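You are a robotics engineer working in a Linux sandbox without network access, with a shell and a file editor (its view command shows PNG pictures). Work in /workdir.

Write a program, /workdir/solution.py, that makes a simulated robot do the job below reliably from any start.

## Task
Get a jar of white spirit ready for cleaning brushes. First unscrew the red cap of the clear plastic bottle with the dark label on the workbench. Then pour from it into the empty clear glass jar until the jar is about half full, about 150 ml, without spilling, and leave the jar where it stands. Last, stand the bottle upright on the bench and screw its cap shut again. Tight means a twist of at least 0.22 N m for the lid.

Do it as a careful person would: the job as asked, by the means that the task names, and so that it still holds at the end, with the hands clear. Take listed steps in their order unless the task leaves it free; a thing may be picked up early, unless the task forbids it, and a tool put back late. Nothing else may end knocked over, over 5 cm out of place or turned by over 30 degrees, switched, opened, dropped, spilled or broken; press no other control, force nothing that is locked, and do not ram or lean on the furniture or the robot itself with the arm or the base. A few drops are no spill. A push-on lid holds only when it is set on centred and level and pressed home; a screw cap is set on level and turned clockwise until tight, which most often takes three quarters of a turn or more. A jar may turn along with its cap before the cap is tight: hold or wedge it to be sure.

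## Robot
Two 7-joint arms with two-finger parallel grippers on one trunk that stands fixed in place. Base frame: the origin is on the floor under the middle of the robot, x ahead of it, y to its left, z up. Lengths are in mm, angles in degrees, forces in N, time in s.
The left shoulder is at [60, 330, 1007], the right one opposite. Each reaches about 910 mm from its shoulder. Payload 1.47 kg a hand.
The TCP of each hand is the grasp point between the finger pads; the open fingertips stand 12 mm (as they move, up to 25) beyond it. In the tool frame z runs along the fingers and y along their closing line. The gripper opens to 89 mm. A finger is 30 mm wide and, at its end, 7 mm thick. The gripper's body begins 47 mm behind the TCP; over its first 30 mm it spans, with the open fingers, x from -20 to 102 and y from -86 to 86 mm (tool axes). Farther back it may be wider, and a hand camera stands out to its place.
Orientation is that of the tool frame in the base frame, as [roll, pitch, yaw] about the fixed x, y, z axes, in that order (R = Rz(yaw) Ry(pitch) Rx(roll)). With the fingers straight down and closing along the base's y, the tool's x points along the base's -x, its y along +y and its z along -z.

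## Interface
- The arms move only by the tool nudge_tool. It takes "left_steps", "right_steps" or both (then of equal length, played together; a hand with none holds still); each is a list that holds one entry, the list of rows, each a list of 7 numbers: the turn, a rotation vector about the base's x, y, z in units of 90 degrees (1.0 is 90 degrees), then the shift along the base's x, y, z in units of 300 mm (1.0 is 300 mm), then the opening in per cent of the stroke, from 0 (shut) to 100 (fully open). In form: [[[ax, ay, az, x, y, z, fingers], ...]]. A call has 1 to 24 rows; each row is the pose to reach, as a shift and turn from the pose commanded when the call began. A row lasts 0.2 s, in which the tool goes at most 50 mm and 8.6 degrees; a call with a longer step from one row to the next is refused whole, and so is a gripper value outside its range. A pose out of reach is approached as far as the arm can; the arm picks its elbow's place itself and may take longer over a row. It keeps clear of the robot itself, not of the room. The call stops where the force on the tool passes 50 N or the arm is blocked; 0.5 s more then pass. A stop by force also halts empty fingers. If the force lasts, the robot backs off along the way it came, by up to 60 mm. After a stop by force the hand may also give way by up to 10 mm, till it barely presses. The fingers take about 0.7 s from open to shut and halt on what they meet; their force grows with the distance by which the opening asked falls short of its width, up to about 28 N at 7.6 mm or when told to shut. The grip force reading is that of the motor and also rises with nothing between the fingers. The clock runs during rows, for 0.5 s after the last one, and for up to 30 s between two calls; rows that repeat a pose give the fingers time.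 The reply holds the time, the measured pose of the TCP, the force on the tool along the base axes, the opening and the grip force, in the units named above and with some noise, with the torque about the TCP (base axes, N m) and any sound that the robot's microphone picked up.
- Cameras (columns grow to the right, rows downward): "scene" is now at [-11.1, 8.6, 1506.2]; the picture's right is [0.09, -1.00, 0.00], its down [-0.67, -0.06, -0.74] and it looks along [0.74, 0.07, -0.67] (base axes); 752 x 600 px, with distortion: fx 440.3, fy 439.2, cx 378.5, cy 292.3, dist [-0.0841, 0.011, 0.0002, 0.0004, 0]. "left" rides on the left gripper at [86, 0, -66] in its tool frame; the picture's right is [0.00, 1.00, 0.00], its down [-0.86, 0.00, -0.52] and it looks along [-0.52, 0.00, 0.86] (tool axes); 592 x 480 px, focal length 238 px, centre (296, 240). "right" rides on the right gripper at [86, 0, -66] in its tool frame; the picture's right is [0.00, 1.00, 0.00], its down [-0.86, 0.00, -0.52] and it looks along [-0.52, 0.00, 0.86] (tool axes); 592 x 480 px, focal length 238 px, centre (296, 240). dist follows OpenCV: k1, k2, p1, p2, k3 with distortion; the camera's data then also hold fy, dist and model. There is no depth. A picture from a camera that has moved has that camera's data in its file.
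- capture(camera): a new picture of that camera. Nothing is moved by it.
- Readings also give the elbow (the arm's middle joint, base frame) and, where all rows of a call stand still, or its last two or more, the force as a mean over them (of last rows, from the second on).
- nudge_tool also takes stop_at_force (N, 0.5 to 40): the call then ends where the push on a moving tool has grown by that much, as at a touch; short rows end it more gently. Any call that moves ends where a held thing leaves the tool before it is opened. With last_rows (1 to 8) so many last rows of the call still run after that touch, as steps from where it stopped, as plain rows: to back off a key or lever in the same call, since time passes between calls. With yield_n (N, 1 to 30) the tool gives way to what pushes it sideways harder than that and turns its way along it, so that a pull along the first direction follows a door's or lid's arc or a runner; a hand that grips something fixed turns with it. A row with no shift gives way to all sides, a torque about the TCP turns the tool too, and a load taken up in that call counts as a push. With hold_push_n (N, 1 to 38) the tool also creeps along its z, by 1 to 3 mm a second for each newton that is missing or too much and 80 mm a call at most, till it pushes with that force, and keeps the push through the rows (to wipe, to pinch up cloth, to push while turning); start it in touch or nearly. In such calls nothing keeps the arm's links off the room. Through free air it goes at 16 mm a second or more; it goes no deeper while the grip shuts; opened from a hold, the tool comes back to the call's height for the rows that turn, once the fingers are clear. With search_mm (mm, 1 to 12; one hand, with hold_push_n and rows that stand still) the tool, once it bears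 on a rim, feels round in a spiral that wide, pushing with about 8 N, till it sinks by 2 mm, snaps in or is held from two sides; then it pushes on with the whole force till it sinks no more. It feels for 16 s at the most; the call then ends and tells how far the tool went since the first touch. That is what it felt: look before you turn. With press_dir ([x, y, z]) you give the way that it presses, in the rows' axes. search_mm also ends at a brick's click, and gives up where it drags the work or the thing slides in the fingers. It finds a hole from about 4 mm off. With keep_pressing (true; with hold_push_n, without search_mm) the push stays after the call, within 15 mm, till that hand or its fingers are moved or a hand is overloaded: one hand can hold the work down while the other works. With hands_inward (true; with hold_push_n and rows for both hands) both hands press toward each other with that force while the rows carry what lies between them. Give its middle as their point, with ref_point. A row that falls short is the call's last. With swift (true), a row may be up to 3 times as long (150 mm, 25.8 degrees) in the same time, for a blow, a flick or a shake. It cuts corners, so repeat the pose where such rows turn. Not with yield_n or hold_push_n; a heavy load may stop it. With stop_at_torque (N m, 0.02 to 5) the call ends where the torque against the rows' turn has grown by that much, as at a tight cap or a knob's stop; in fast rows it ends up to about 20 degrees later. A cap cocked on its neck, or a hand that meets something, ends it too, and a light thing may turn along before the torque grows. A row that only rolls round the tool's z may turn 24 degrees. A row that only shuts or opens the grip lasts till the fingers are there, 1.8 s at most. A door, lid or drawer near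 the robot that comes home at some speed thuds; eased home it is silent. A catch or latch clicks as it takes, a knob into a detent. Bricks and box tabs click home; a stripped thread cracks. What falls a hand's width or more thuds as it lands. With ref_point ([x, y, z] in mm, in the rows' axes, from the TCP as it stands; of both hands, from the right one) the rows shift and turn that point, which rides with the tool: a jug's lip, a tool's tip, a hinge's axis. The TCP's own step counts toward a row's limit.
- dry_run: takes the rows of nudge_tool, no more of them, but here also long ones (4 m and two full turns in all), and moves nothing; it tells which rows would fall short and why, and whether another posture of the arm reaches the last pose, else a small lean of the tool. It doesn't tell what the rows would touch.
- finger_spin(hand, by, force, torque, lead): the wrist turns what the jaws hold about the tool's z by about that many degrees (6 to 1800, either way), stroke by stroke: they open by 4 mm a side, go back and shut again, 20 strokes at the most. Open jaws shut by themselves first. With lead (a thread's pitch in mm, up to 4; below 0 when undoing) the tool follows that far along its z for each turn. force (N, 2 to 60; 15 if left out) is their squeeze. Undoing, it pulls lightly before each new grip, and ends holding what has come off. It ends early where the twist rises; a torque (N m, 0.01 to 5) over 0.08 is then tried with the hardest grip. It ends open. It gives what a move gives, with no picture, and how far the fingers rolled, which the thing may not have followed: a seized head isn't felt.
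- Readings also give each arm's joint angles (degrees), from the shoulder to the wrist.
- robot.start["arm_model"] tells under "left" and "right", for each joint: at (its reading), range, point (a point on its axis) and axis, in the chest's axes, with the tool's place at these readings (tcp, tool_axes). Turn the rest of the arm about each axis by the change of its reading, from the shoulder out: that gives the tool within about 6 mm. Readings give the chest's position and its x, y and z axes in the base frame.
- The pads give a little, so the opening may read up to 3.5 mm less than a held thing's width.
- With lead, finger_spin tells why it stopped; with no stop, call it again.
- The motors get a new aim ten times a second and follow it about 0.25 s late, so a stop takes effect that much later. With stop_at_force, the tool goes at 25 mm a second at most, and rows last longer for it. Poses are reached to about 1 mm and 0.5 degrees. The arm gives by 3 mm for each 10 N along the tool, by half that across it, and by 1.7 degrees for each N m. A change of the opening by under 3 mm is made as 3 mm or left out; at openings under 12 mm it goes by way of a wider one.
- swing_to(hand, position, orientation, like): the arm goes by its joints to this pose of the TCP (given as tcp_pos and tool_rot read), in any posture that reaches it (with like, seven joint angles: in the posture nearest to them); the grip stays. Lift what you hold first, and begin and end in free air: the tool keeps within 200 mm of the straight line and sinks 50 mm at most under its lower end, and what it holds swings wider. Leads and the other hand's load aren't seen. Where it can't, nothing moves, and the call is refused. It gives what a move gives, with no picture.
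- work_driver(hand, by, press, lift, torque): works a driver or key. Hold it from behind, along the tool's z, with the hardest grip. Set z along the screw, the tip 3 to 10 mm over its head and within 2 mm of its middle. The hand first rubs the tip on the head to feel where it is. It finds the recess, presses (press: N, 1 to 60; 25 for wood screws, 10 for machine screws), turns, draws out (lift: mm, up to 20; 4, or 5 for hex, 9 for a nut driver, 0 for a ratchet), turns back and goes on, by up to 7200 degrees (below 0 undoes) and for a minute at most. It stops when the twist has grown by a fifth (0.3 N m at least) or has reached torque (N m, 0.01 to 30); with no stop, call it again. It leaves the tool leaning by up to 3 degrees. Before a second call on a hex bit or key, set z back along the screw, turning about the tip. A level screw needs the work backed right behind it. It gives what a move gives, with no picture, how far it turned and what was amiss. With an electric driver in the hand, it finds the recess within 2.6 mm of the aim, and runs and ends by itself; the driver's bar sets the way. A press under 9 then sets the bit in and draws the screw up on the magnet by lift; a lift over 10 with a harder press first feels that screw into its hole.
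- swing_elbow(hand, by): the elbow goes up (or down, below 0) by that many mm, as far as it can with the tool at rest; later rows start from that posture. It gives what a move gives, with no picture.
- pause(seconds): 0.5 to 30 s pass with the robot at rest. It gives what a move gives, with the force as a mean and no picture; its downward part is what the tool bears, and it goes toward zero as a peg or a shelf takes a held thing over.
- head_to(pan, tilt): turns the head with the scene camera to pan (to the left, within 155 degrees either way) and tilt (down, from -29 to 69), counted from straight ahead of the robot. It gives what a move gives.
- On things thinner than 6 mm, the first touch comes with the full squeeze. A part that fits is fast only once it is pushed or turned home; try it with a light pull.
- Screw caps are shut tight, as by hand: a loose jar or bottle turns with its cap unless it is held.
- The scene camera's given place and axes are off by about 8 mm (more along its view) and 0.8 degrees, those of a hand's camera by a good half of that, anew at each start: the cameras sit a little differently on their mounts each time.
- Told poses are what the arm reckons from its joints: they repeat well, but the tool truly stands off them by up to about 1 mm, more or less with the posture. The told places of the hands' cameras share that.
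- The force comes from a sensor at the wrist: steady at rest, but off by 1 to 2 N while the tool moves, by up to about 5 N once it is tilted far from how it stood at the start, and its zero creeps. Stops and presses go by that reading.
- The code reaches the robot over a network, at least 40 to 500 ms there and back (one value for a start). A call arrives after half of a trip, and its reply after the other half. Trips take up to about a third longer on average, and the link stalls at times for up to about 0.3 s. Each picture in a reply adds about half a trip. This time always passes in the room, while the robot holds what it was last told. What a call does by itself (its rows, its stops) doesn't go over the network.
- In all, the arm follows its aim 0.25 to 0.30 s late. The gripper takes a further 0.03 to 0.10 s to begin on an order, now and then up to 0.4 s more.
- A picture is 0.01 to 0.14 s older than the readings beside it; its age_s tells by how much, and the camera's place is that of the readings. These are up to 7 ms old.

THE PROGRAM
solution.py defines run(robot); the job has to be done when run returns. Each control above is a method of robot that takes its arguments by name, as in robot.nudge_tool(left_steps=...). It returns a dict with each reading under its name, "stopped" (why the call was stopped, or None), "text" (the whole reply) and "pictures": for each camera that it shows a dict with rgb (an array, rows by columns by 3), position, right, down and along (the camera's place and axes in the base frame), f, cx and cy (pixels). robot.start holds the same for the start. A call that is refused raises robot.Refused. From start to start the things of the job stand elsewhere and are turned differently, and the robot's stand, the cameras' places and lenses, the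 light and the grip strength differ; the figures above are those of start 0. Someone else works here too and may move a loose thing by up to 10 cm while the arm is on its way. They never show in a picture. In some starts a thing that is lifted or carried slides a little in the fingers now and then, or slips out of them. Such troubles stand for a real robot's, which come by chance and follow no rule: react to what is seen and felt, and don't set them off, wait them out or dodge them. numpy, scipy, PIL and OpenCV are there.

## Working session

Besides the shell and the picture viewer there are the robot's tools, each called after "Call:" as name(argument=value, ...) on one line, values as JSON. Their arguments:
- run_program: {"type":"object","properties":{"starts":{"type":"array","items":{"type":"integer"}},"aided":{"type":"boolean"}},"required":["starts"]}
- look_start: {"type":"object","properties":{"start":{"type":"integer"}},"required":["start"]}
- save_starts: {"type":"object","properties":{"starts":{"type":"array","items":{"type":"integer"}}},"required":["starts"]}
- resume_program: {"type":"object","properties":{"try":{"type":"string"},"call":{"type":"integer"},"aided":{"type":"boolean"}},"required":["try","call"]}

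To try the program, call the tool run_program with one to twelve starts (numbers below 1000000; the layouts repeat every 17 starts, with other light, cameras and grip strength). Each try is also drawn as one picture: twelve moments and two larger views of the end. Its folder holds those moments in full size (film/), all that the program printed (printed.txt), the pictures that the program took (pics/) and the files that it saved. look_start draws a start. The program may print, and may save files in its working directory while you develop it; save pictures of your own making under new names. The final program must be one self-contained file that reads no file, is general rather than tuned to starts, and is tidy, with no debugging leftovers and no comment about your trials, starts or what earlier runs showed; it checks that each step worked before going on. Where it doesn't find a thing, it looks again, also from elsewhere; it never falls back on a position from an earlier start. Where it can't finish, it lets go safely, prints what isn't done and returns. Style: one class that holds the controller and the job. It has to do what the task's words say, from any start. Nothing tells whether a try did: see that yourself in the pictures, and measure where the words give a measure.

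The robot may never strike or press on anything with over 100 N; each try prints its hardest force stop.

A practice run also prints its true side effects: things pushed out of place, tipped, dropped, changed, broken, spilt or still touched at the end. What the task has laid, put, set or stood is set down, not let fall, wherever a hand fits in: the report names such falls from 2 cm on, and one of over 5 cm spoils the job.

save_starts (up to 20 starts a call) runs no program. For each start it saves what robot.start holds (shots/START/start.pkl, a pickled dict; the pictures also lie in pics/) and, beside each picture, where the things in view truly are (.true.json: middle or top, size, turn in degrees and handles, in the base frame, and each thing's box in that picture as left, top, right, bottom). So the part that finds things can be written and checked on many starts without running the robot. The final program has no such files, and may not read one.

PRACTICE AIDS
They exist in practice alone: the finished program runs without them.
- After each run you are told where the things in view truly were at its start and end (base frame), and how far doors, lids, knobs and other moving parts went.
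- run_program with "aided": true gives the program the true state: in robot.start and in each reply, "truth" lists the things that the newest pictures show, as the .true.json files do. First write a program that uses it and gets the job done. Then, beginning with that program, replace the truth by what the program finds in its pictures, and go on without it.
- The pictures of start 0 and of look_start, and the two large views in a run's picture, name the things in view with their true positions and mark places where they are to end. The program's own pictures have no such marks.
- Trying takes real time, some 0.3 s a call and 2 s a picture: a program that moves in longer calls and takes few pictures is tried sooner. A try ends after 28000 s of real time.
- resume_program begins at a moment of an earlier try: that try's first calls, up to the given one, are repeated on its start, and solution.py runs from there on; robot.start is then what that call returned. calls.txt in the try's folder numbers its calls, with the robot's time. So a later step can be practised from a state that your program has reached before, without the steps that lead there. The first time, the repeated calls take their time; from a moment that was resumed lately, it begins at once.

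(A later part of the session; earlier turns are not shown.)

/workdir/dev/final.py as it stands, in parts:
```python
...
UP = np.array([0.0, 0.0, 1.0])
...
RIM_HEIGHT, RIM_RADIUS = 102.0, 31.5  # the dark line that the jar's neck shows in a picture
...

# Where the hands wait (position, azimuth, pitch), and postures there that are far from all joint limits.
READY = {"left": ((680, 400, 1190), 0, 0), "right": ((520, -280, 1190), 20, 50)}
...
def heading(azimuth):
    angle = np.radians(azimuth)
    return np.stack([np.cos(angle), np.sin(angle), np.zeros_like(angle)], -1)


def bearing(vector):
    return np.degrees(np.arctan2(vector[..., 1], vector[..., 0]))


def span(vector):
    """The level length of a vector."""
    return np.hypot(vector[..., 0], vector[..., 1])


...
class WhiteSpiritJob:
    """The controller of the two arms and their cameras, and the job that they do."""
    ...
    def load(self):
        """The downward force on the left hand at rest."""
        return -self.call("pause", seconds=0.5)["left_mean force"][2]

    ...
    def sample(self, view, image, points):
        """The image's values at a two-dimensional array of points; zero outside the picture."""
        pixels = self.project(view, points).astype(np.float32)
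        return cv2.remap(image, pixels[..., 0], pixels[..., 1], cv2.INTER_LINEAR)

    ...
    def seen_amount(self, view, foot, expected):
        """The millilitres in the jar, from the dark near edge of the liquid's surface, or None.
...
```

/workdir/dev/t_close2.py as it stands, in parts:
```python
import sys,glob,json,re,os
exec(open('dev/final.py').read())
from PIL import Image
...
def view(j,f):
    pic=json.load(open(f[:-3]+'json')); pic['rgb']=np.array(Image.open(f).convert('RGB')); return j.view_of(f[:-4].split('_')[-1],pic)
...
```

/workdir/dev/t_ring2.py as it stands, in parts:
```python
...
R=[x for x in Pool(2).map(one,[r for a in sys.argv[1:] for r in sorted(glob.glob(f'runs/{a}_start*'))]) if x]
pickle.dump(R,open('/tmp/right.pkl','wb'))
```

View /tmp/a.png

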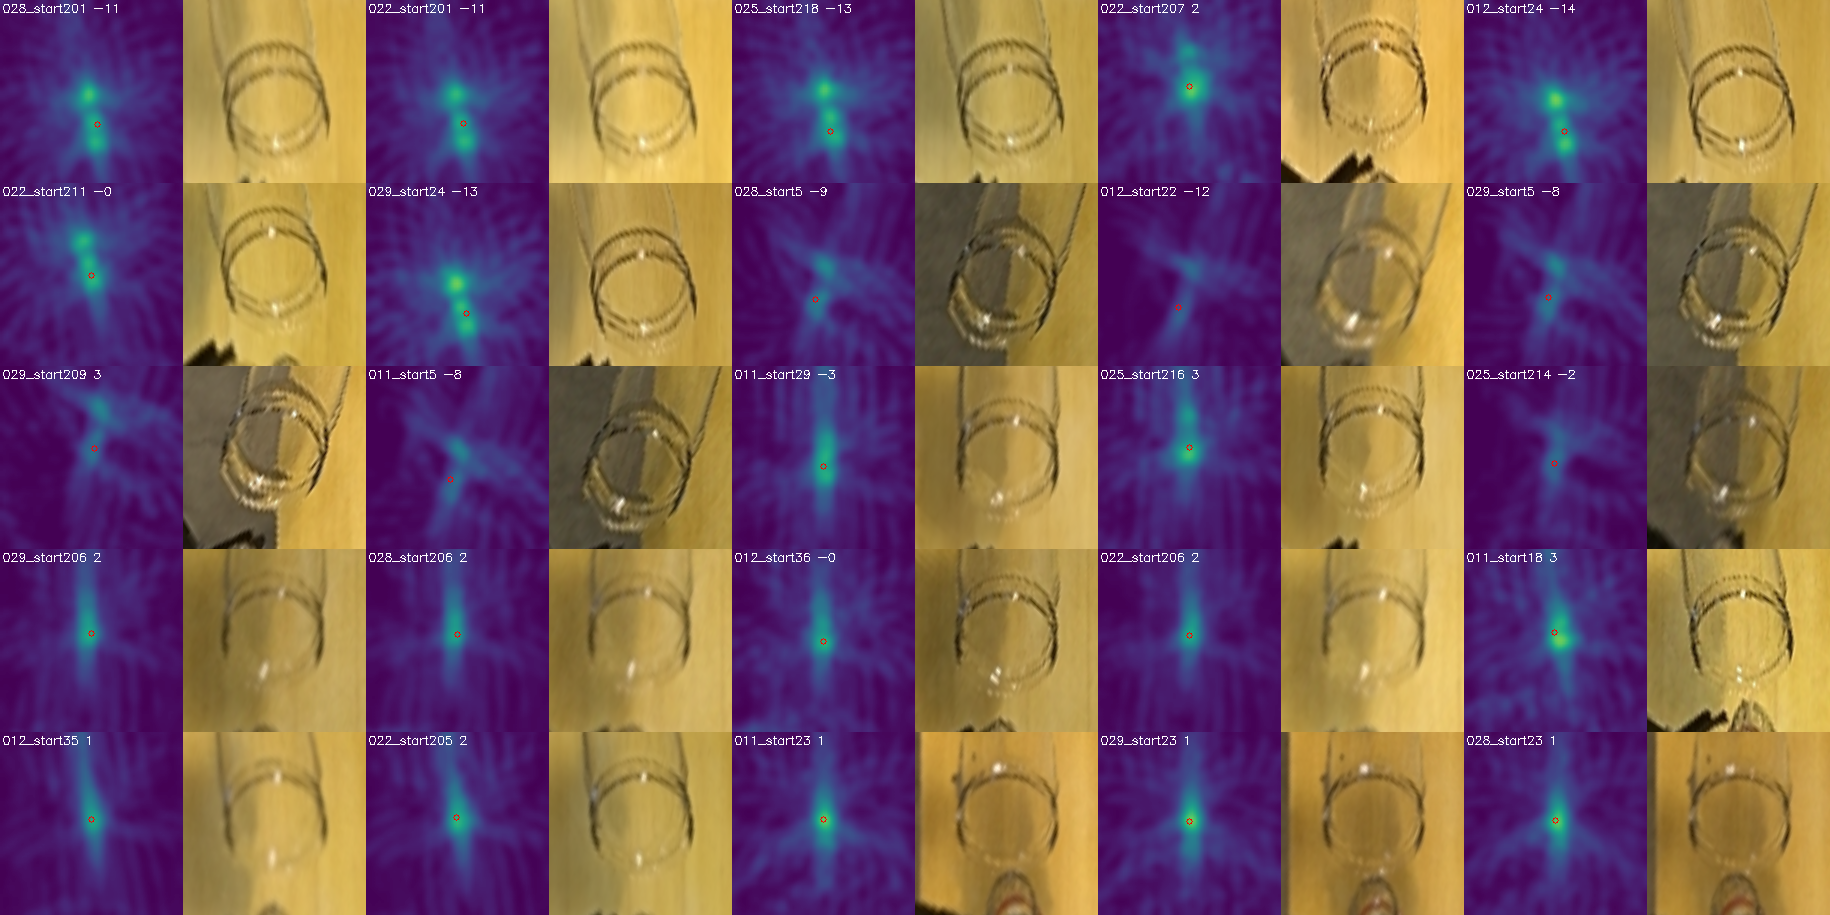

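```bash
cd /workdir; cat > /tmp/p.py <<'E'
import pickle
exec(open('dev/final.py').read())
np.set_printoptions(precision=0,suppress=True,linewidth=250)
R=pickle.load(open('/tmp/right.pkl','rb')); s=WhiteSpiritJob.__new__(WhiteSpiritJob); tiles=[]
R.sort(key=lambda d:-span(d['watch']['position']-d['T']))
def light(view): return np.log(cv2.GaussianBlur(view["rgb"][..., 0].astype(np.float32), (0, 0), 0.6) + 10)
def top_line(view,foot,half=40,gap=2.5,show=False):
    rises=np.arange(-4,12,.5)
    arc = foot+RIM_RADIUS * heading(bearing(view["position"] - foot) + np.arange(-half, half+1, 5))
    below,on,above=(s.sample(view,light(view),arc+(RIM_HEIGHT+rises[:,None,None]+g)*UP) for g in (-gap,0,gap))
    dark=np.median(np.minimum(below,above)-on,axis=1)
    if show: print('    ',dark*100)
    clear=rises[dark>0.5*dark.max()]
    return foot+clear[clear>clear[-1]-2.1].mean()*UP
for half in (30,40,55):
  for gap in (2,2.5,3):
    E=[]
    for d in R:
        F=top_line(d['watch'],d['foot'],half,gap); E.append((s.seen_amount(d['last'],F,140) or np.nan)-d['ref'])
    print(half,gap,np.array(E),round(np.nanmean(E),1),round(np.nanstd(E),1))
for d in R: print(d['run'],end=''); top_line(d['watch'],d['foot'],show=True)
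E
python3 /tmp/p.py
```

```text
30 2 [ -5.  -7.   2.  -5.  -1.  -4.  -1.  31.  36.  29. -10.  -9.  -6.  -7.  -8.  -4.  -4.  -2.  -4. -10.  -5.  -7.  -5.  -3.  -7.] -0.6 12.4
30 2.5 [ -5.  -6.   1.  -5.  -1.  -4.  -2.  30.  36.  28. -10.  28.  -5.  -7.  -8.  -5.  -4.  -1.  -5. -10.  -4.  -6.  -5.  -2.  -7.] 0.9 13.3
30 3 [ -5.  -6.   2.  -5.  -1.  -4.  -1.  30.  36.  28. -10.  27.  -5.  -8.  -7.  -4.  -4.  -2.  -4. -10.  -5.  -7.  -5.  -3.  -7.] 0.8 13.2
40 2 [ -5.  -6.   2.  -5.  -1.  -4.  -1.  -3.  -0.  -6.  -8.  -8.  -5.  -7.  -7.  -4.  -4.  -2.  -4. -11.  -5.  -7.  -6.  -2.  -7.] -4.6 2.8
40 2.5 [ -5.  -6.   2.  -5.  -1.  -4.  -1.  -3.  36.  -6.  -8.  -7.  -5.  -7.  -7.  -5.  -4.  -1.  -3. -11.  -4.  -6.  -5.  -2.  -6.] -3.0 8.3
40 3 [ -5.  -6.   2.  -5.  -2.  -4.  -1.  -4.  36.  -5.  -8.  27.  -5.  -7.  -7.  -4.  -3.  -2.  -4. -10.  -5.  -7.  -5.  -3.  -7.] -1.7 10.2
55 2 [ -5.  -6.   3.  -5.  -1.  -4.  -1.  -3.   1.  -4.  -8.  -7.  -6.  -7.  -7.  -4.  -3.  -2.  -2. -10.  -5.  -7.  -6.  -3.  -7.] -4.3 2.9
55 2.5 [ -5.  -6.   2.  -5.  -1.  -4.   0.  -3.   1.  -5.  -8.  -7.  -5.  -7.  -7.  -3.  -3.  -1.  -3. -11.  -5.  -6.  -5.  -2.  -6.] -4.2 2.9
55 3 [ -5.  -6.   2.  -5.  -1.  -4.  -1.  -4.   1.  -5.  -6.  -7.  -5.  -6.  -5.  -4.  -3.  -2.  -3. -10.  -6.  -7.  -5.  -3.  -6.] -4.2 2.5
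028_start201     [ -6. -10. -14. -17. -18. -11.  -4.   3.  10.  13.  11.   4.  -3. -10. -14. -15. -12. -13. -12. -12.  -8.  -1.   7.  12.  12.   8.   1.  -7. -13. -16. -15. -13.]
022_start201     [ -5. -10. -14. -17. -17. -12.  -5.   3.   9.  13.  11.   5.  -3.  -9. -13. -15. -13. -13. -14. -13.  -8.  -2.   7.  13.  13.   8.   2.  -7. -14. -16. -17. -14.]
025_start218     [-12. -18. -23. -22. -15.  -5.   6.  15.  17.  15.   5.  -6. -15. -18. -18. -15. -14. -16. -14.  -9.   0.  10.  15.  14.   9.  -1. -10. -16. -19. -18. -13.  -8.]
022_start207     [-12. -13. -19. -24. -26. -15.  -7.   4.  15.  19.  15.   7.  -4. -16. -23. -22. -16.  -9.  -3.  -1.  -1.  -0.  -0.  -0.  -1.  -1.  -1.  -0.  -0.  -0.  -0.  -0.]
012_start24     [ -1.  -1.  -5. -10. -17. -24. -25. -18.  -8.   3.  16.  22.  18.   8.  -3. -16. -22. -21. -16. -14. -18. -21. -18.  -8.   4.  16.  21.  18.   8.  -5. -16. -23.]
022_start211     [-12. -15. -13. -11. -14. -15. -15.  -9.  -1.   9.  15.  15.   9.   0.  -9. -18. -21. -20. -17. -11.  -6.  -3.  -2.  -1.  -1.  -1.  -1.  -1.  -0.  -0.  -0.  -0.]
029_start24     [ -1.  -2.  -6. -12. -18. -23. -23. -15.  -5.   7.  17.  20.  15.   5.  -7. -17. -20. -19. -15. -16. -19. -16. -10.  -2.  10.  19.  16.  10.   1. -10. -22. -24.]
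028_start5     [-20. -10.  -5.  -2.   7.  12.  10.   3.   2. -10. -20. -23. -23. -18. -15. -13. -11. -11. -17. -11.  -3.   1.   7.   8.   4.  -2. -10. -10. -12. -11.  -7.  -5.]
012_start22     [ -9.  -7.  -4.  -2.   3.   4.   7.   4.   2.  -3.  -7. -10. -14. -14. -13. -11. -12. -11. -11. -12. -11.  -8.  -4.  -0.   0.   3.   2.  -1.  -4.  -5.  -5.  -5.]
029_start5     [-18.  -8.  -0.   0.   8.  13.   8.   0.  -0. -10. -19. -23. -21. -14. -13. -13. -14. -16. -15.  -7.  -2.   2.   7.  11.   3.  -4.  -7.  -9. -14. -15. -11.  -5.]
029_start209     [ -9. -13. -19. -22. -21. -11.  -1.  10.  10.   6.   5.  -3. -11. -17. -13.  -8.  -5.  -1.  -1.  -0.  -0.  -1.  -1.  -1.  -1.  -2.  -1.  -1.  -1.  -1.  -1.  -1.]
011_start5     [-15.  -7.  -3.  -1.   8.  15.   7.   3.   1. -12. -18. -23. -22. -17. -13. -12. -11. -14. -17. -16.  -4.   0.   6.   8.   7.   3.  -6. -11.  -9. -11.  -7.  -5.]
011_start29     [  4.   5.   4.   1.  -2.  -4.  -6.  -8. -13. -15. -13. -10.  -7.   1.  10.  12.   8.   4.  -4. -10. -14. -17. -14. -10.  -7.  -4.  -1.  -1.  -1.  -1.  -1.  -1.]
025_start216     [-15. -17. -17. -13.  -7.   4.  13.  17.  13.   5.  -5. -13. -18. -18. -14. -10.  -5.  -3.  -1.  -1.  -1.  -0.  -1.  -1.  -0.  -0.  -0.  -1.  -0.  -0.  -0.  -0.]
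025_start214     [  4.   0.  -6. -11. -11. -10. -11.  -9.  -8.  -9.  -6.  -5.  -1.   1.   3.   5.   0.  -2.  -8.  -8.  -7.  -7.  -6.  -5.  -3.  -2.  -2.  -1.  -2.  -1.  -1.  -1.]
029_start206     [-11. -11.  -9.  -5.  -1.   4.   8.   9.   5.   1.  -4.  -8. -12. -12. -10.  -6.  -4.  -3.  -2.  -2.  -1.  -1.  -1.  -1.  -1.  -0.  -0.  -0.  -0.  -1.  -0.  -0.]
028_start206     [-10. -11.  -8.  -6.  -2.   3.   7.   8.   5.   1.  -3.  -7. -11. -12. -11.  -7.  -5.  -3.  -1.  -1.  -1.  -1.  -0.  -0.  -0.  -0.  -0.  -0.  -0.  -0.  -0.  -0.]
012_start36     [ -8. -10. -14. -18. -20. -18.  -9.   1.   9.  16.  18.   8.  -2.  -9. -16. -20. -17. -13.  -7.  -2.  -2.  -1.  -0.  -0.  -0.  -0.  -1.  -1.  -1.  -1.  -1.  -1.]
022_start206     [-10. -11. -10.  -8.  -5.   1.   5.   8.   8.   3.  -1.  -5.  -9. -12. -12. -11.  -8.  -7.  -5.  -3.  -2.  -1.  -1.  -1.  -1.  -1.  -1.  -1.  -0.  -0.  -0.  -0.]
011_start18     [ -7. -12. -19. -22. -19. -13.  -9.   4.  10.  13.  13.   9. -10. -18. -26. -23. -24. -16.  -9.  -4.  -1.  -1.  -0.  -1.  -1.  -1.  -1.  -1.  -0.  -0.  -0.  -0.]
012_start35     [ -6.  -8.  -9.  -8.  -7.  -6.  -1.   4.   5.   5.   2.  -1.  -6.  -9. -11. -12. -11.  -9.  -8.  -6.  -4.  -2.  -2.  -1.  -1.  -1.  -0.  -0.  -0.  -0.  -0.  -0.]
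022_start205     [ -9. -13. -16. -16. -11.  -6.  -2.   7.  11.  11.   6.  -2.  -8. -13. -17. -18. -15. -11.  -8.  -5.  -2.  -1.  -1.  -0.  -0.  -0.  -0.  -0.  -0.  -0.  -0.   0.]
011_start23     [-12. -13. -14. -13.  -9.  -3.   3.   6.  11.   8.   3.  -3.  -8. -14. -16. -16. -14. -11.  -8.  -5.  -3.  -2.  -2.  -1.  -1.  -1.  -1.  -1.  -1.  -1.  -1.  -0.]
029_start23     [-11. -12. -12. -10.  -8.  -4.   0.   6.   8.   8.   4.  -0.  -7. -11. -14. -15. -15. -13. -10.  -7.  -4.  -2.  -2.  -2.  -2.  -2.  -2.  -2.  -2.  -2.  -2.  -2.]
028_start23     [ -9. -10. -11. -12. -11.  -9.  -4.   1.   6.   9.   8.   4.  -1.  -6. -11. -15. -15. -13. -11.  -8.  -6.  -3.  -3.  -2.  -2.  -2.  -2.  -2.  -2.  -2.  -2.  -1.]
```

```bash
cd /workdir; cat > /tmp/w.py <<'E'
import re,glob,numpy as np
np.set_printoptions(precision=0,suppress=True,linewidth=250)
al=[]
for r in sorted(sum((glob.glob(f'runs/{a}_start*') for a in ('022','025','028','029')),[])):
    L=open(r+'/printed.txt').read().splitlines(); idx=[i for i,l in enumerate(L) if 'seen_amount' in l]
    if not idx: continue
    F=lambda l:eval(re.search(r'F=(\[[^]]*\])',l).group(1))[2]
    f0=F([l for l in L[:idx[0]] if ' pause ' in l][-1]); out=[]
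    for i in idx[:-1]:
        f=F([l for l in L[:i] if 'nudge_tool left' in l][-1]); a=re.search(r'seen_amount \(([\w.]+)',L[i]).group(1)
        out.append(f"{(f-f0)/.00765:.0f}"+('*' if a=='None' else f'/{float(a):.0f}'))
    print(r[5:],' '.join(out))
E
python3 /tmp/w.py
```

```text
022_start200 8* 21* -5* 21/18 8/24 60/40 21/57 47/80 73/95 99/109 86/117 152/127 112/138 165/147
022_start201 5* -47/31 44/43 71/51 -34/66 44/82 31/98 71/112 44/122 58/124 97/132 123/137 97/148
022_start202 -77* -12* -12* -90/26 -51/40 41/61 41/73 14/87 67/103 67/114 67/126 93/136 80/145
022_start203 16* 16* 42/18 55/32 55/56 94/72 81/90 81/104 120/117 123/128 132/138 146/144
022_start204 -18/13 -44/18 73/25 86/40 139/62 112/77 86/95 60/109 86/122 98/128 125/136 112/141 152/145 139/151
022_start205 1* -64* -38* 1* 14* 41* 67/26 27/53 54/68 80/83 93/94 145/108 171/123 149/136 161/144
022_start206 -26* 26* 26* 13* 39/27 65/55 65/72 92/81 144/97 105/107 105/123 122/131 128/140 131/144 170/158
022_start207 -13* -13* -13* 26* -13/12 39/31 78/47 65/61 92/95 101/110 111/115 157/123 118/134 170/142 157/148
022_start208 -17* 48* 48* 9* 48/37 75/52 48/71 61/85 61/101 88/115 88/128 97/131 114/133 127/143 153/147
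022_start209 -5* 34* 73/30 86/44 99/64 152/79 152/93 204/109 204/122 210/131 230/141
022_start210 -8* 18* 18* 18* 58/32 58/53 84/71 110/82 97/100 110/114 125/125 133/132 201/139 149/144 175/151
022_start211 0* 0* 13* 13/14 65/28 52/48 78/64 92/81 105/99 118/112 105/116 118/130 118/140
025_start213 -50/18 -76* -37/25 81/34 -24/53 29/73 -10/85 42/101 42/113 55/126 51/136 55/144
025_start214 -7* 20* -7* 20/34 20/50 59/65 33/82 111/94 98/105 150/122 132/132 135/139 137/144 176/152
025_start215 30* -22* -9* -22/19 -22/34 43/54 95/69 69/87 108/99 122/116 115/130 122/133 135/143 161/147
025_start216 -25* 14* 41* 14* 14* 1* 14* 54* 80/74 88/94 103/105 119/117 158/125 158/130 171/137 145/146
025_start217 17* 17* 30* 17/17 30/25 56/45 82/59 95/78 95/95 122/109 122/118 122/129 122/136 148/143 148/149
025_start218 -18* 34* -5/33 21/35 -18/51 8/62 8/77 73/89 73/102 47/108 60/131 93/143
025_start219 -7* -7* -7* 20/33 33/41 46/60 72/77 85/93 124/108 111/124 124/135 132/143
025_start221 25* 12* 25* 51* 51/22 25/32 77/54 129/70 103/89 116/106 129/120 137/131 152/137 156/144 182/150
025_start225 48/20 9/22 -17/28 9/40 48/60 9/76 114/94 61/107 75/123 86/138
025_start227 41* 54* 54/13 14* 27/17 1/23 54/43 80/61 119/81 145/97 145/111 145/123 158/127 171/141 171/140 158/144 197/158
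028_start17 -10* -10* -10* 16/24 42/45 55/66 81/82 68/93 94/110 107/119 124/130 133/139 133/148
028_start201 41* 67* 1/28 -12/47 41/55 14/76 80/93 119/110 119/116 119/127 158/129 158/136 158/139 158/156
028_start204 -80* 12* 25* 51/22 64/34 64/60 116/75 182/91 129/102 142/120 141/131 145/140 142/146
028_start206 21* 34* 21* 34/21 34/57 47/83 54/92 60/87 86/103 139/111 178/126 165/137 170/143
028_start212 -1* 25* -14* 12* 25/24 25/45 51/63 77/73 90/92 103/104 64/114 116/130 118/139
028_start220 -34* -8* 58* 5/28 18/46 31/68 71/82 84/96 110/110 110/120 110/127 149/140 149/139 162/151
028_start23 0* -13* 26* -39* 52/45 78/60 92/77 118/90 118/108 131/122 132/122 131/138 157/140 144/146 131/150
028_start5 -12/15 14/14 54/64 27/78 42/86 67/100 67/109 67/120 106/135 102/135 80/143 93/142 80/146 132/159
029_start201 56* 4* 82* 43* 17* -22* -35* -9* 17* 17* 95* 135* 108*
029_start206 41* 54* 14/25 41/50 14/72 67/82 93/86 158* 162/118 175/119 145/131 171/150
029_start209 -34* 5* -8* 84* 71/26 84/47 110/62 97/83 97/99 123/112 136/122 123/130 162/134 149/144 175/148
029_start212 -20* -7* 33* 7/16 46/36 46/55 59/67 85/82 111/99 124/113 137/128 139/136 150/142 150/151
029_start220 -9* 30* 69* 17* 30* 43/22 69/37 69/61 108/80 108/92 161/109 148/126 159/136 170/143 187/150
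029_start23 9* 9* -17* 9* 48/42 75/66 94/76 75/92 114/104 114/120 122/135
029_start24 -61/31 -75/45 -48/56 -48/70 4/91 -9/98 30/112 56/121 56/131 43/140 17/147
029_start5 17/15 -22/14 30/12 43/66 30/83 65/98 82/112 82/116 122/120 122/130 108/131 135/143 135/151
```

```bash
cd /workdir; cat > /tmp/p.py <<'E'
import pickle
exec(open('dev/final.py').read())
np.set_printoptions(precision=0,suppress=True,linewidth=250)
R=pickle.load(open('/tmp/right.pkl','rb')); s=WhiteSpiritJob.__new__(WhiteSpiritJob); tiles=[]
R.sort(key=lambda d:-span(d['watch']['position']-d['T']))
def light(view): return np.log(cv2.GaussianBlur(view["rgb"][..., 0].astype(np.float32), (0, 0), 0.6) + 10)
def top_line(view,foot,half,gap,share,mode,show=False):
    rises=np.arange(-5,13,.5)
    arc = foot+RIM_RADIUS * heading(bearing(view["position"] - foot) + np.arange(-half, half+1, 5))
    below,on,above=(s.sample(view,light(view),arc+(RIM_HEIGHT+rises[:,None,None]+g)*UP) for g in (-gap,0,gap))
    dark=np.median((below+above)/2-on,axis=1) if mode==0 else np.clip((below+above)/2-on,-.1,.1).mean(1)
    if show: print('    ',dark*100)
    clear=rises[dark>share*dark.max()]
    return foot+(clear[clear>clear[-1]-2.6].mean()-1)*UP
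for mode in (0,1):
 for half in (40,55):
  for share in (.25,.35,.5):
   for key in ('watch','last'):
    E=[]
    for d in R:
        F=top_line(d[key],d['foot'],half,2,share,mode); E.append((s.seen_amount(d['last'],F,140) or np.nan)-d['ref'])
    print(mode,half,share,key,np.array(E),round(np.nanmean(E),1),round(np.nanstd(E),1))
for d in R: print(d['run'].ljust(13),end=''); top_line(d['watch'],d['foot'],55,2,.4,1,show=True)
E
python3 /tmp/p.py
```

```text
0 40 0.25 watch [-3. -3.  5. -2.  2. -1.  2.  2.  4. -1. -5. -3. -1. -3. -2.  0.  1.  2.  0. -6. -3. -3. -2.  0. -4.] -1.0 2.6
0 40 0.25 last [-3. -3.  5. -2.  3. -1.  2.  1.  5. -1. -5. -2. -1. -1. -4.  1.  2.  3.  2. -3. -3. -3. -2.  0. -5.] -0.7 2.8
0 40 0.35 watch [-2. -3.  5. -2.  2. -1.  3. -0.  4. -2. -5. -4. -1. -3. -3.  1. -0.  2.  0. -6. -2. -4. -1.  0. -4.] -1.1 2.8
0 40 0.35 last [-3. -2.  5. -2.  3. -0.  2. -0.  4. -1. -4. -2. -1. -1. -3.  1.  2.  3.  1. -4. -1. -2. -2.  0. -4.] -0.5 2.4
0 40 0.5 watch [-2. -2.  5. -2.  2. -0.  3. -1.  5. -2. -5. -3. -2. -3. -4.  0.  1.  2.  0. -7. -2. -3. -1.  0. -4.] -1.1 2.9
0 40 0.5 last [-3. -2.  5. -2.  3. -0.  2. -0.  5. -1. -4. -3. -1. -1. -3.  0.  2.  2.  1. -3. -2. -2. -1.  0. -4.] -0.6 2.5
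0 55 0.25 watch [-3. -3.  5. -2.  3. -1.  2.  2.  5. -1. -4. -3. -1. -3. -2.  0.  1.  2.  0. -6. -3. -3. -2.  0. -4.] -0.8 2.7
0 55 0.25 last [-3. -1.  5. -2.  3. -1.  2.  1.  5. -1. -5. -2. -0. -1. -4.  2.  3.  3.  2. -3. -3. -3. -2.  0. -4.] -0.4 2.7
0 55 0.35 watch [-2. -3.  5. -2.  2. -0.  3.  2.  4. -1. -5. -3. -1. -3. -3.  0.  1.  2.  1. -6. -2. -3. -2.  0. -4.] -0.8 2.8
0 55 0.35 last [-3. -2.  5. -2.  3. -0.  2.  1.  6. -1. -4. -2. -1. -1. -3.  1.  3.  3.  1. -3. -1. -2. -2.  0. -4.] -0.3 2.7
0 55 0.5 watch [-2. -2.  5. -2.  2. -0.  3.  1.  5. -1. -5. -4. -1. -2. -3.  0.  1.  2.  0. -7. -2. -3. -1.  0. -3.] -0.8 2.8
0 55 0.5 last [-3. -2.  5. -1.  3. -0.  2.  1.  6. -1. -4. -3. -1. -0. -3.  1.  2.  2.  2. -3. -1. -3. -1.  0. -4.] -0.4 2.7
1 40 0.25 watch [-3. -3.  5. -2.  3. -0.  2. -0.  4. -2. -4. -3. -1. -3. -2.  0.  1.  2.  0. -6. -1. -3. -2.  0. -4.] -0.9 2.6
1 40 0.25 last [-3. -2.  5. -2.  3. -0.  2. -0.  5. -1. -4. -1. -0. -1. -3.  0.  1.  3.  2. -3. -1. -3. -2.  0. -5.] -0.5 2.6
1 40 0.35 watch [-3. -3.  5. -2.  3. -1.  2.  1.  4. -1. -4. -3. -1. -3. -2.  0.  1.  3.  1. -6. -1. -3. -2.  0. -4.] -0.8 2.6
1 40 0.35 last [-3. -3.  5. -2.  3. -0.  2.  1.  5. -1. -4. -2. -1. -1. -2.  1.  2.  3.  1. -4. -1. -2. -2.  0. -5.] -0.5 2.6
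1 40 0.5 watch [-2. -3.  5. -2.  3. -0.  2. -0.  5. -2. -5. -3. -1. -3. -2.  0. -0.  2.  0. -7. -2. -4. -1.  0. -4.] -1.0 2.8
1 40 0.5 last [-3. -2.  5. -2.  3. -1.  2.  1.  5. -1. -4. -2. -1. -1. -3.  1.  2.  3.  1. -3. -2. -2. -2.  0. -4.] -0.5 2.5
1 55 0.25 watch [-2. -2.  5. -2.  3. -0.  3.  1.  5. -1. -4. -3. -2. -3. -2.  0.  1.  2.  0. -7. -3. -3. -2.  0. -4.] -0.8 2.8
1 55 0.25 last [-3. -2.  5. -1.  3. -0.  2.  1.  6. -1. -4. -2. -0. -0. -3.  0.  1.  3.  2. -3. -1. -3. -2.  0. -5.] -0.4 2.7
1 55 0.35 watch [-2. -3.  7. -2.  3. -0.  2. -0.  4. -1. -4. -3. -1. -3. -2.  0.  1.  3.  1. -7. -1. -3. -2.  0. -4.] -0.7 2.9
1 55 0.35 last [-3. -1.  5. -2.  3. -0.  2.  2.  6. -1. -4. -2. -0. -1. -3.  2.  3.  3.  2. -3. -1. -3. -2.  0. -4.] -0.2 2.7
1 55 0.5 watch [-2. -2.  5. -2.  3. -0.  3.  1.  5. -1. -4. -3. -1. -3. -2.  1.  1.  3.  1. -6. -2. -3. -1.  0. -4.] -0.6 2.8
1 55 0.5 last [-3. -2.  5. -1.  3. -0.  2.  1.  5. -1. -4. -2. -1. -1. -3.  1.  2.  3.  1. -3. -1. -2. -2.  0. -4.] -0.4 2.4
028_start201      [-1. -2. -3. -4. -5. -6. -5. -2.  3.  7.  9.  9.  8.  4. -1. -4. -5. -6. -6. -6. -5. -3. -1.  3.  6.  8.  9.  7.  3. -1. -4. -5. -5. -4. -3. -1.]
022_start201      [-1. -1. -3. -4. -5. -6. -5. -2.  3.  7.  9.  9.  8.  4. -0. -4. -6. -7. -7. -6. -6. -4. -1.  3.  7.  9.  9.  8.  5. -1. -4. -6. -6. -4. -3. -1.]
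025_start218      [-1. -3. -5. -7. -8. -6. -2.  4.  9. 10.  9.  7.  3. -2. -6. -7. -7. -7. -7. -6. -4. -0.  4.  8.  9.  9.  8.  3. -3. -6. -7. -6. -4. -2. -1. -0.]
022_start207      [-3. -5. -5. -5. -6. -6. -5. -3.  2.  7.  8.  7.  7.  5. -1. -6. -7. -7. -5. -3. -1. -0.  0.  0.  0.  0.  0. -0. -0. -0.  0.  0.  0.  0.  0.  0.]
012_start24       [ 0.  0.  0. -1. -2. -4. -7. -8. -8. -5.  1.  7. 10. 10.  9.  5. -2. -6. -7. -7. -7. -7. -8. -7. -5. -1.  5.  9.  9.  9.  7.  1. -6. -8. -9. -7.]
022_start211      [ 2. -3. -5. -6. -6. -6. -5. -5. -4. -2.  4.  8.  9.  9.  8.  4. -2. -6. -7. -6. -5. -3. -2. -1. -0. -0. -0. -0.  0.  0.  0. -0. -0. -0. -0. -0.]
029_start24       [ 0.  0. -0. -1. -3. -5. -7. -8. -8. -4.  2.  8. 10. 10.  9.  4. -3. -7. -7. -7. -7. -6. -7. -6. -2.  3.  7.  8.  9.  8.  4. -3. -6. -7. -7. -5.]
028_start5        [-4. -4. -3. -1.  2.  5.  7.  8.  7.  7.  4. -1. -4. -6. -6. -6. -4. -3. -3. -3. -3. -1.  2.  4.  5.  6.  5.  3. -1. -4. -4. -4. -3. -2. -1. -0.]
012_start22       [-2. -2. -2. -1.  0.  2.  4.  5.  5.  5.  4.  3.  0. -2. -3. -4. -4. -4. -3. -3. -2. -2. -1. -0.  1.  3.  4.  4.  3.  2.  1. -0. -1. -1. -2. -1.]
029_start5        [-3. -3. -3. -1.  2.  5.  8.  8.  8.  7.  3. -2. -5. -7. -7. -6. -4. -3. -3. -3. -2.  0.  3.  5.  6.  5.  4.  1. -2. -4. -4. -4. -3. -1. -0.  0.]
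029_start209      [-3. -2. -2. -2. -4. -4. -4. -1.  4.  6.  6.  5.  4. -0. -4. -5. -4. -3. -2. -0.  0.  0.  0.  0.  0.  0. -0.  0. -0. -0. -0. -0.  0.  1.  0.  0.]
011_start5        [-5. -5. -3.  0.  4.  6.  7.  7.  7.  6.  3. -1. -4. -6. -6. -6. -4. -3. -3. -3. -3. -2.  1.  4.  6.  7.  7.  4. -0. -4. -5. -5. -3. -2. -1.  0.]
011_start29       [ 0.  3.  5.  6.  4.  2.  0. -2. -3. -4. -5. -5. -3. -1.  1.  4.  7.  7.  7.  5.  2. -2. -5. -5. -5. -3. -2. -1. -1. -0.  0. -0. -0.  0.  0.  0.]
025_start216      [-3. -4. -5. -6. -5. -3.  2.  7.  9.  8.  7.  5. -1. -4. -6. -6. -4. -3. -1. -1. -0. -0. -0. -0. -0. -0. -0.  0.  0.  0.  0.  0.  0.  0.  0.  0.]
025_start214      [ 5.  5.  4.  1. -1. -3. -3. -3. -3. -2. -2. -2. -1.  1.  3.  4.  5.  5.  4.  1. -1. -3. -3. -3. -2. -2. -1. -1. -1. -0. -0. -0.  0.  0.  1.  0.]
029_start206      [-3. -3. -3. -2. -1.  1.  3.  5.  6.  6.  4.  2.  0. -1. -2. -3. -3. -2. -2. -1. -1. -1. -0. -0. -0. -0.  0.  0.  0.  0.  0. -0. -0. -0.  0.  0.]
028_start206      [-2. -2. -2. -2. -0.  1.  3.  4.  5.  5.  4.  3.  1. -1. -2. -3. -3. -2. -2. -1. -1. -1. -0. -0. -0. -0.  0.  0.  0.  0.  0.  0.  0.  0. -0. -0.]
012_start36       [-2. -3. -4. -4. -5. -5. -5. -5. -2.  4.  8.  8.  8.  7.  2. -4. -6. -6. -5. -3. -2. -1. -0. -0. -0.  0.  0.  0.  0.  0.  0.  0. -0. -0. -0. -0.]
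022_start206      [-2. -2. -3. -3. -2. -1.  1.  4.  6.  7.  6.  4.  2. -0. -2. -3. -3. -3. -2. -2. -1. -1. -0. -0.  0.  0.  0.  0.  0.  0.  0.  0.  0. -0.  0.  0.]
011_start18       [-0. -2. -4. -5. -5. -3. -2. -0.  1.  3.  4.  4.  3.  3.  1. -1. -3. -4. -5. -4. -4. -2. -1. -1. -0. -0. -0. -0.  0.  0.  1.  1.  0.  0. -0. -0.]
012_start35       [ 1. -0. -1. -2. -2. -2. -1.  0.  2.  4.  4.  5.  4.  3.  1. -0. -2. -2. -2. -2. -2. -1. -1. -1. -0. -0. -0. -0. -0.  0.  0.  0.  0.  0.  0.  0.]
022_start205      [-1. -2. -3. -4. -4. -4. -2.  1.  4.  7.  8.  8.  7.  4.  0. -3. -5. -5. -4. -3. -2. -1. -1. -0. -0.  0. -0.  0.  0.  0.  0.  0.  0.  0.  0. -0.]
011_start23       [-1. -1. -2. -2. -2. -1. -0.  2.  4.  5.  6.  6.  5.  3.  0. -2. -3. -4. -4. -3. -3. -2. -1. -1. -0. -0.  0.  0.  0.  0.  0. -0. -0. -0. -0. -0.]
029_start23       [ 0. -0. -1. -1. -2. -1. -0.  1.  3.  5.  5.  6.  5.  3.  1. -1. -2. -3. -4. -3. -3. -2. -2. -1. -1. -0. -0. -0. -0. -0. -0. -0. -0.  0.  0.  0.]
028_start23       [ 1.  0. -0. -1. -1. -1. -1. -0.  1.  3.  5.  6.  6.  5.  3.  1. -1. -3. -3. -3. -3. -2. -2. -1. -1. -1. -0. -0. -0. -0. -0. -0. -0.  0. -0. -0.]
```

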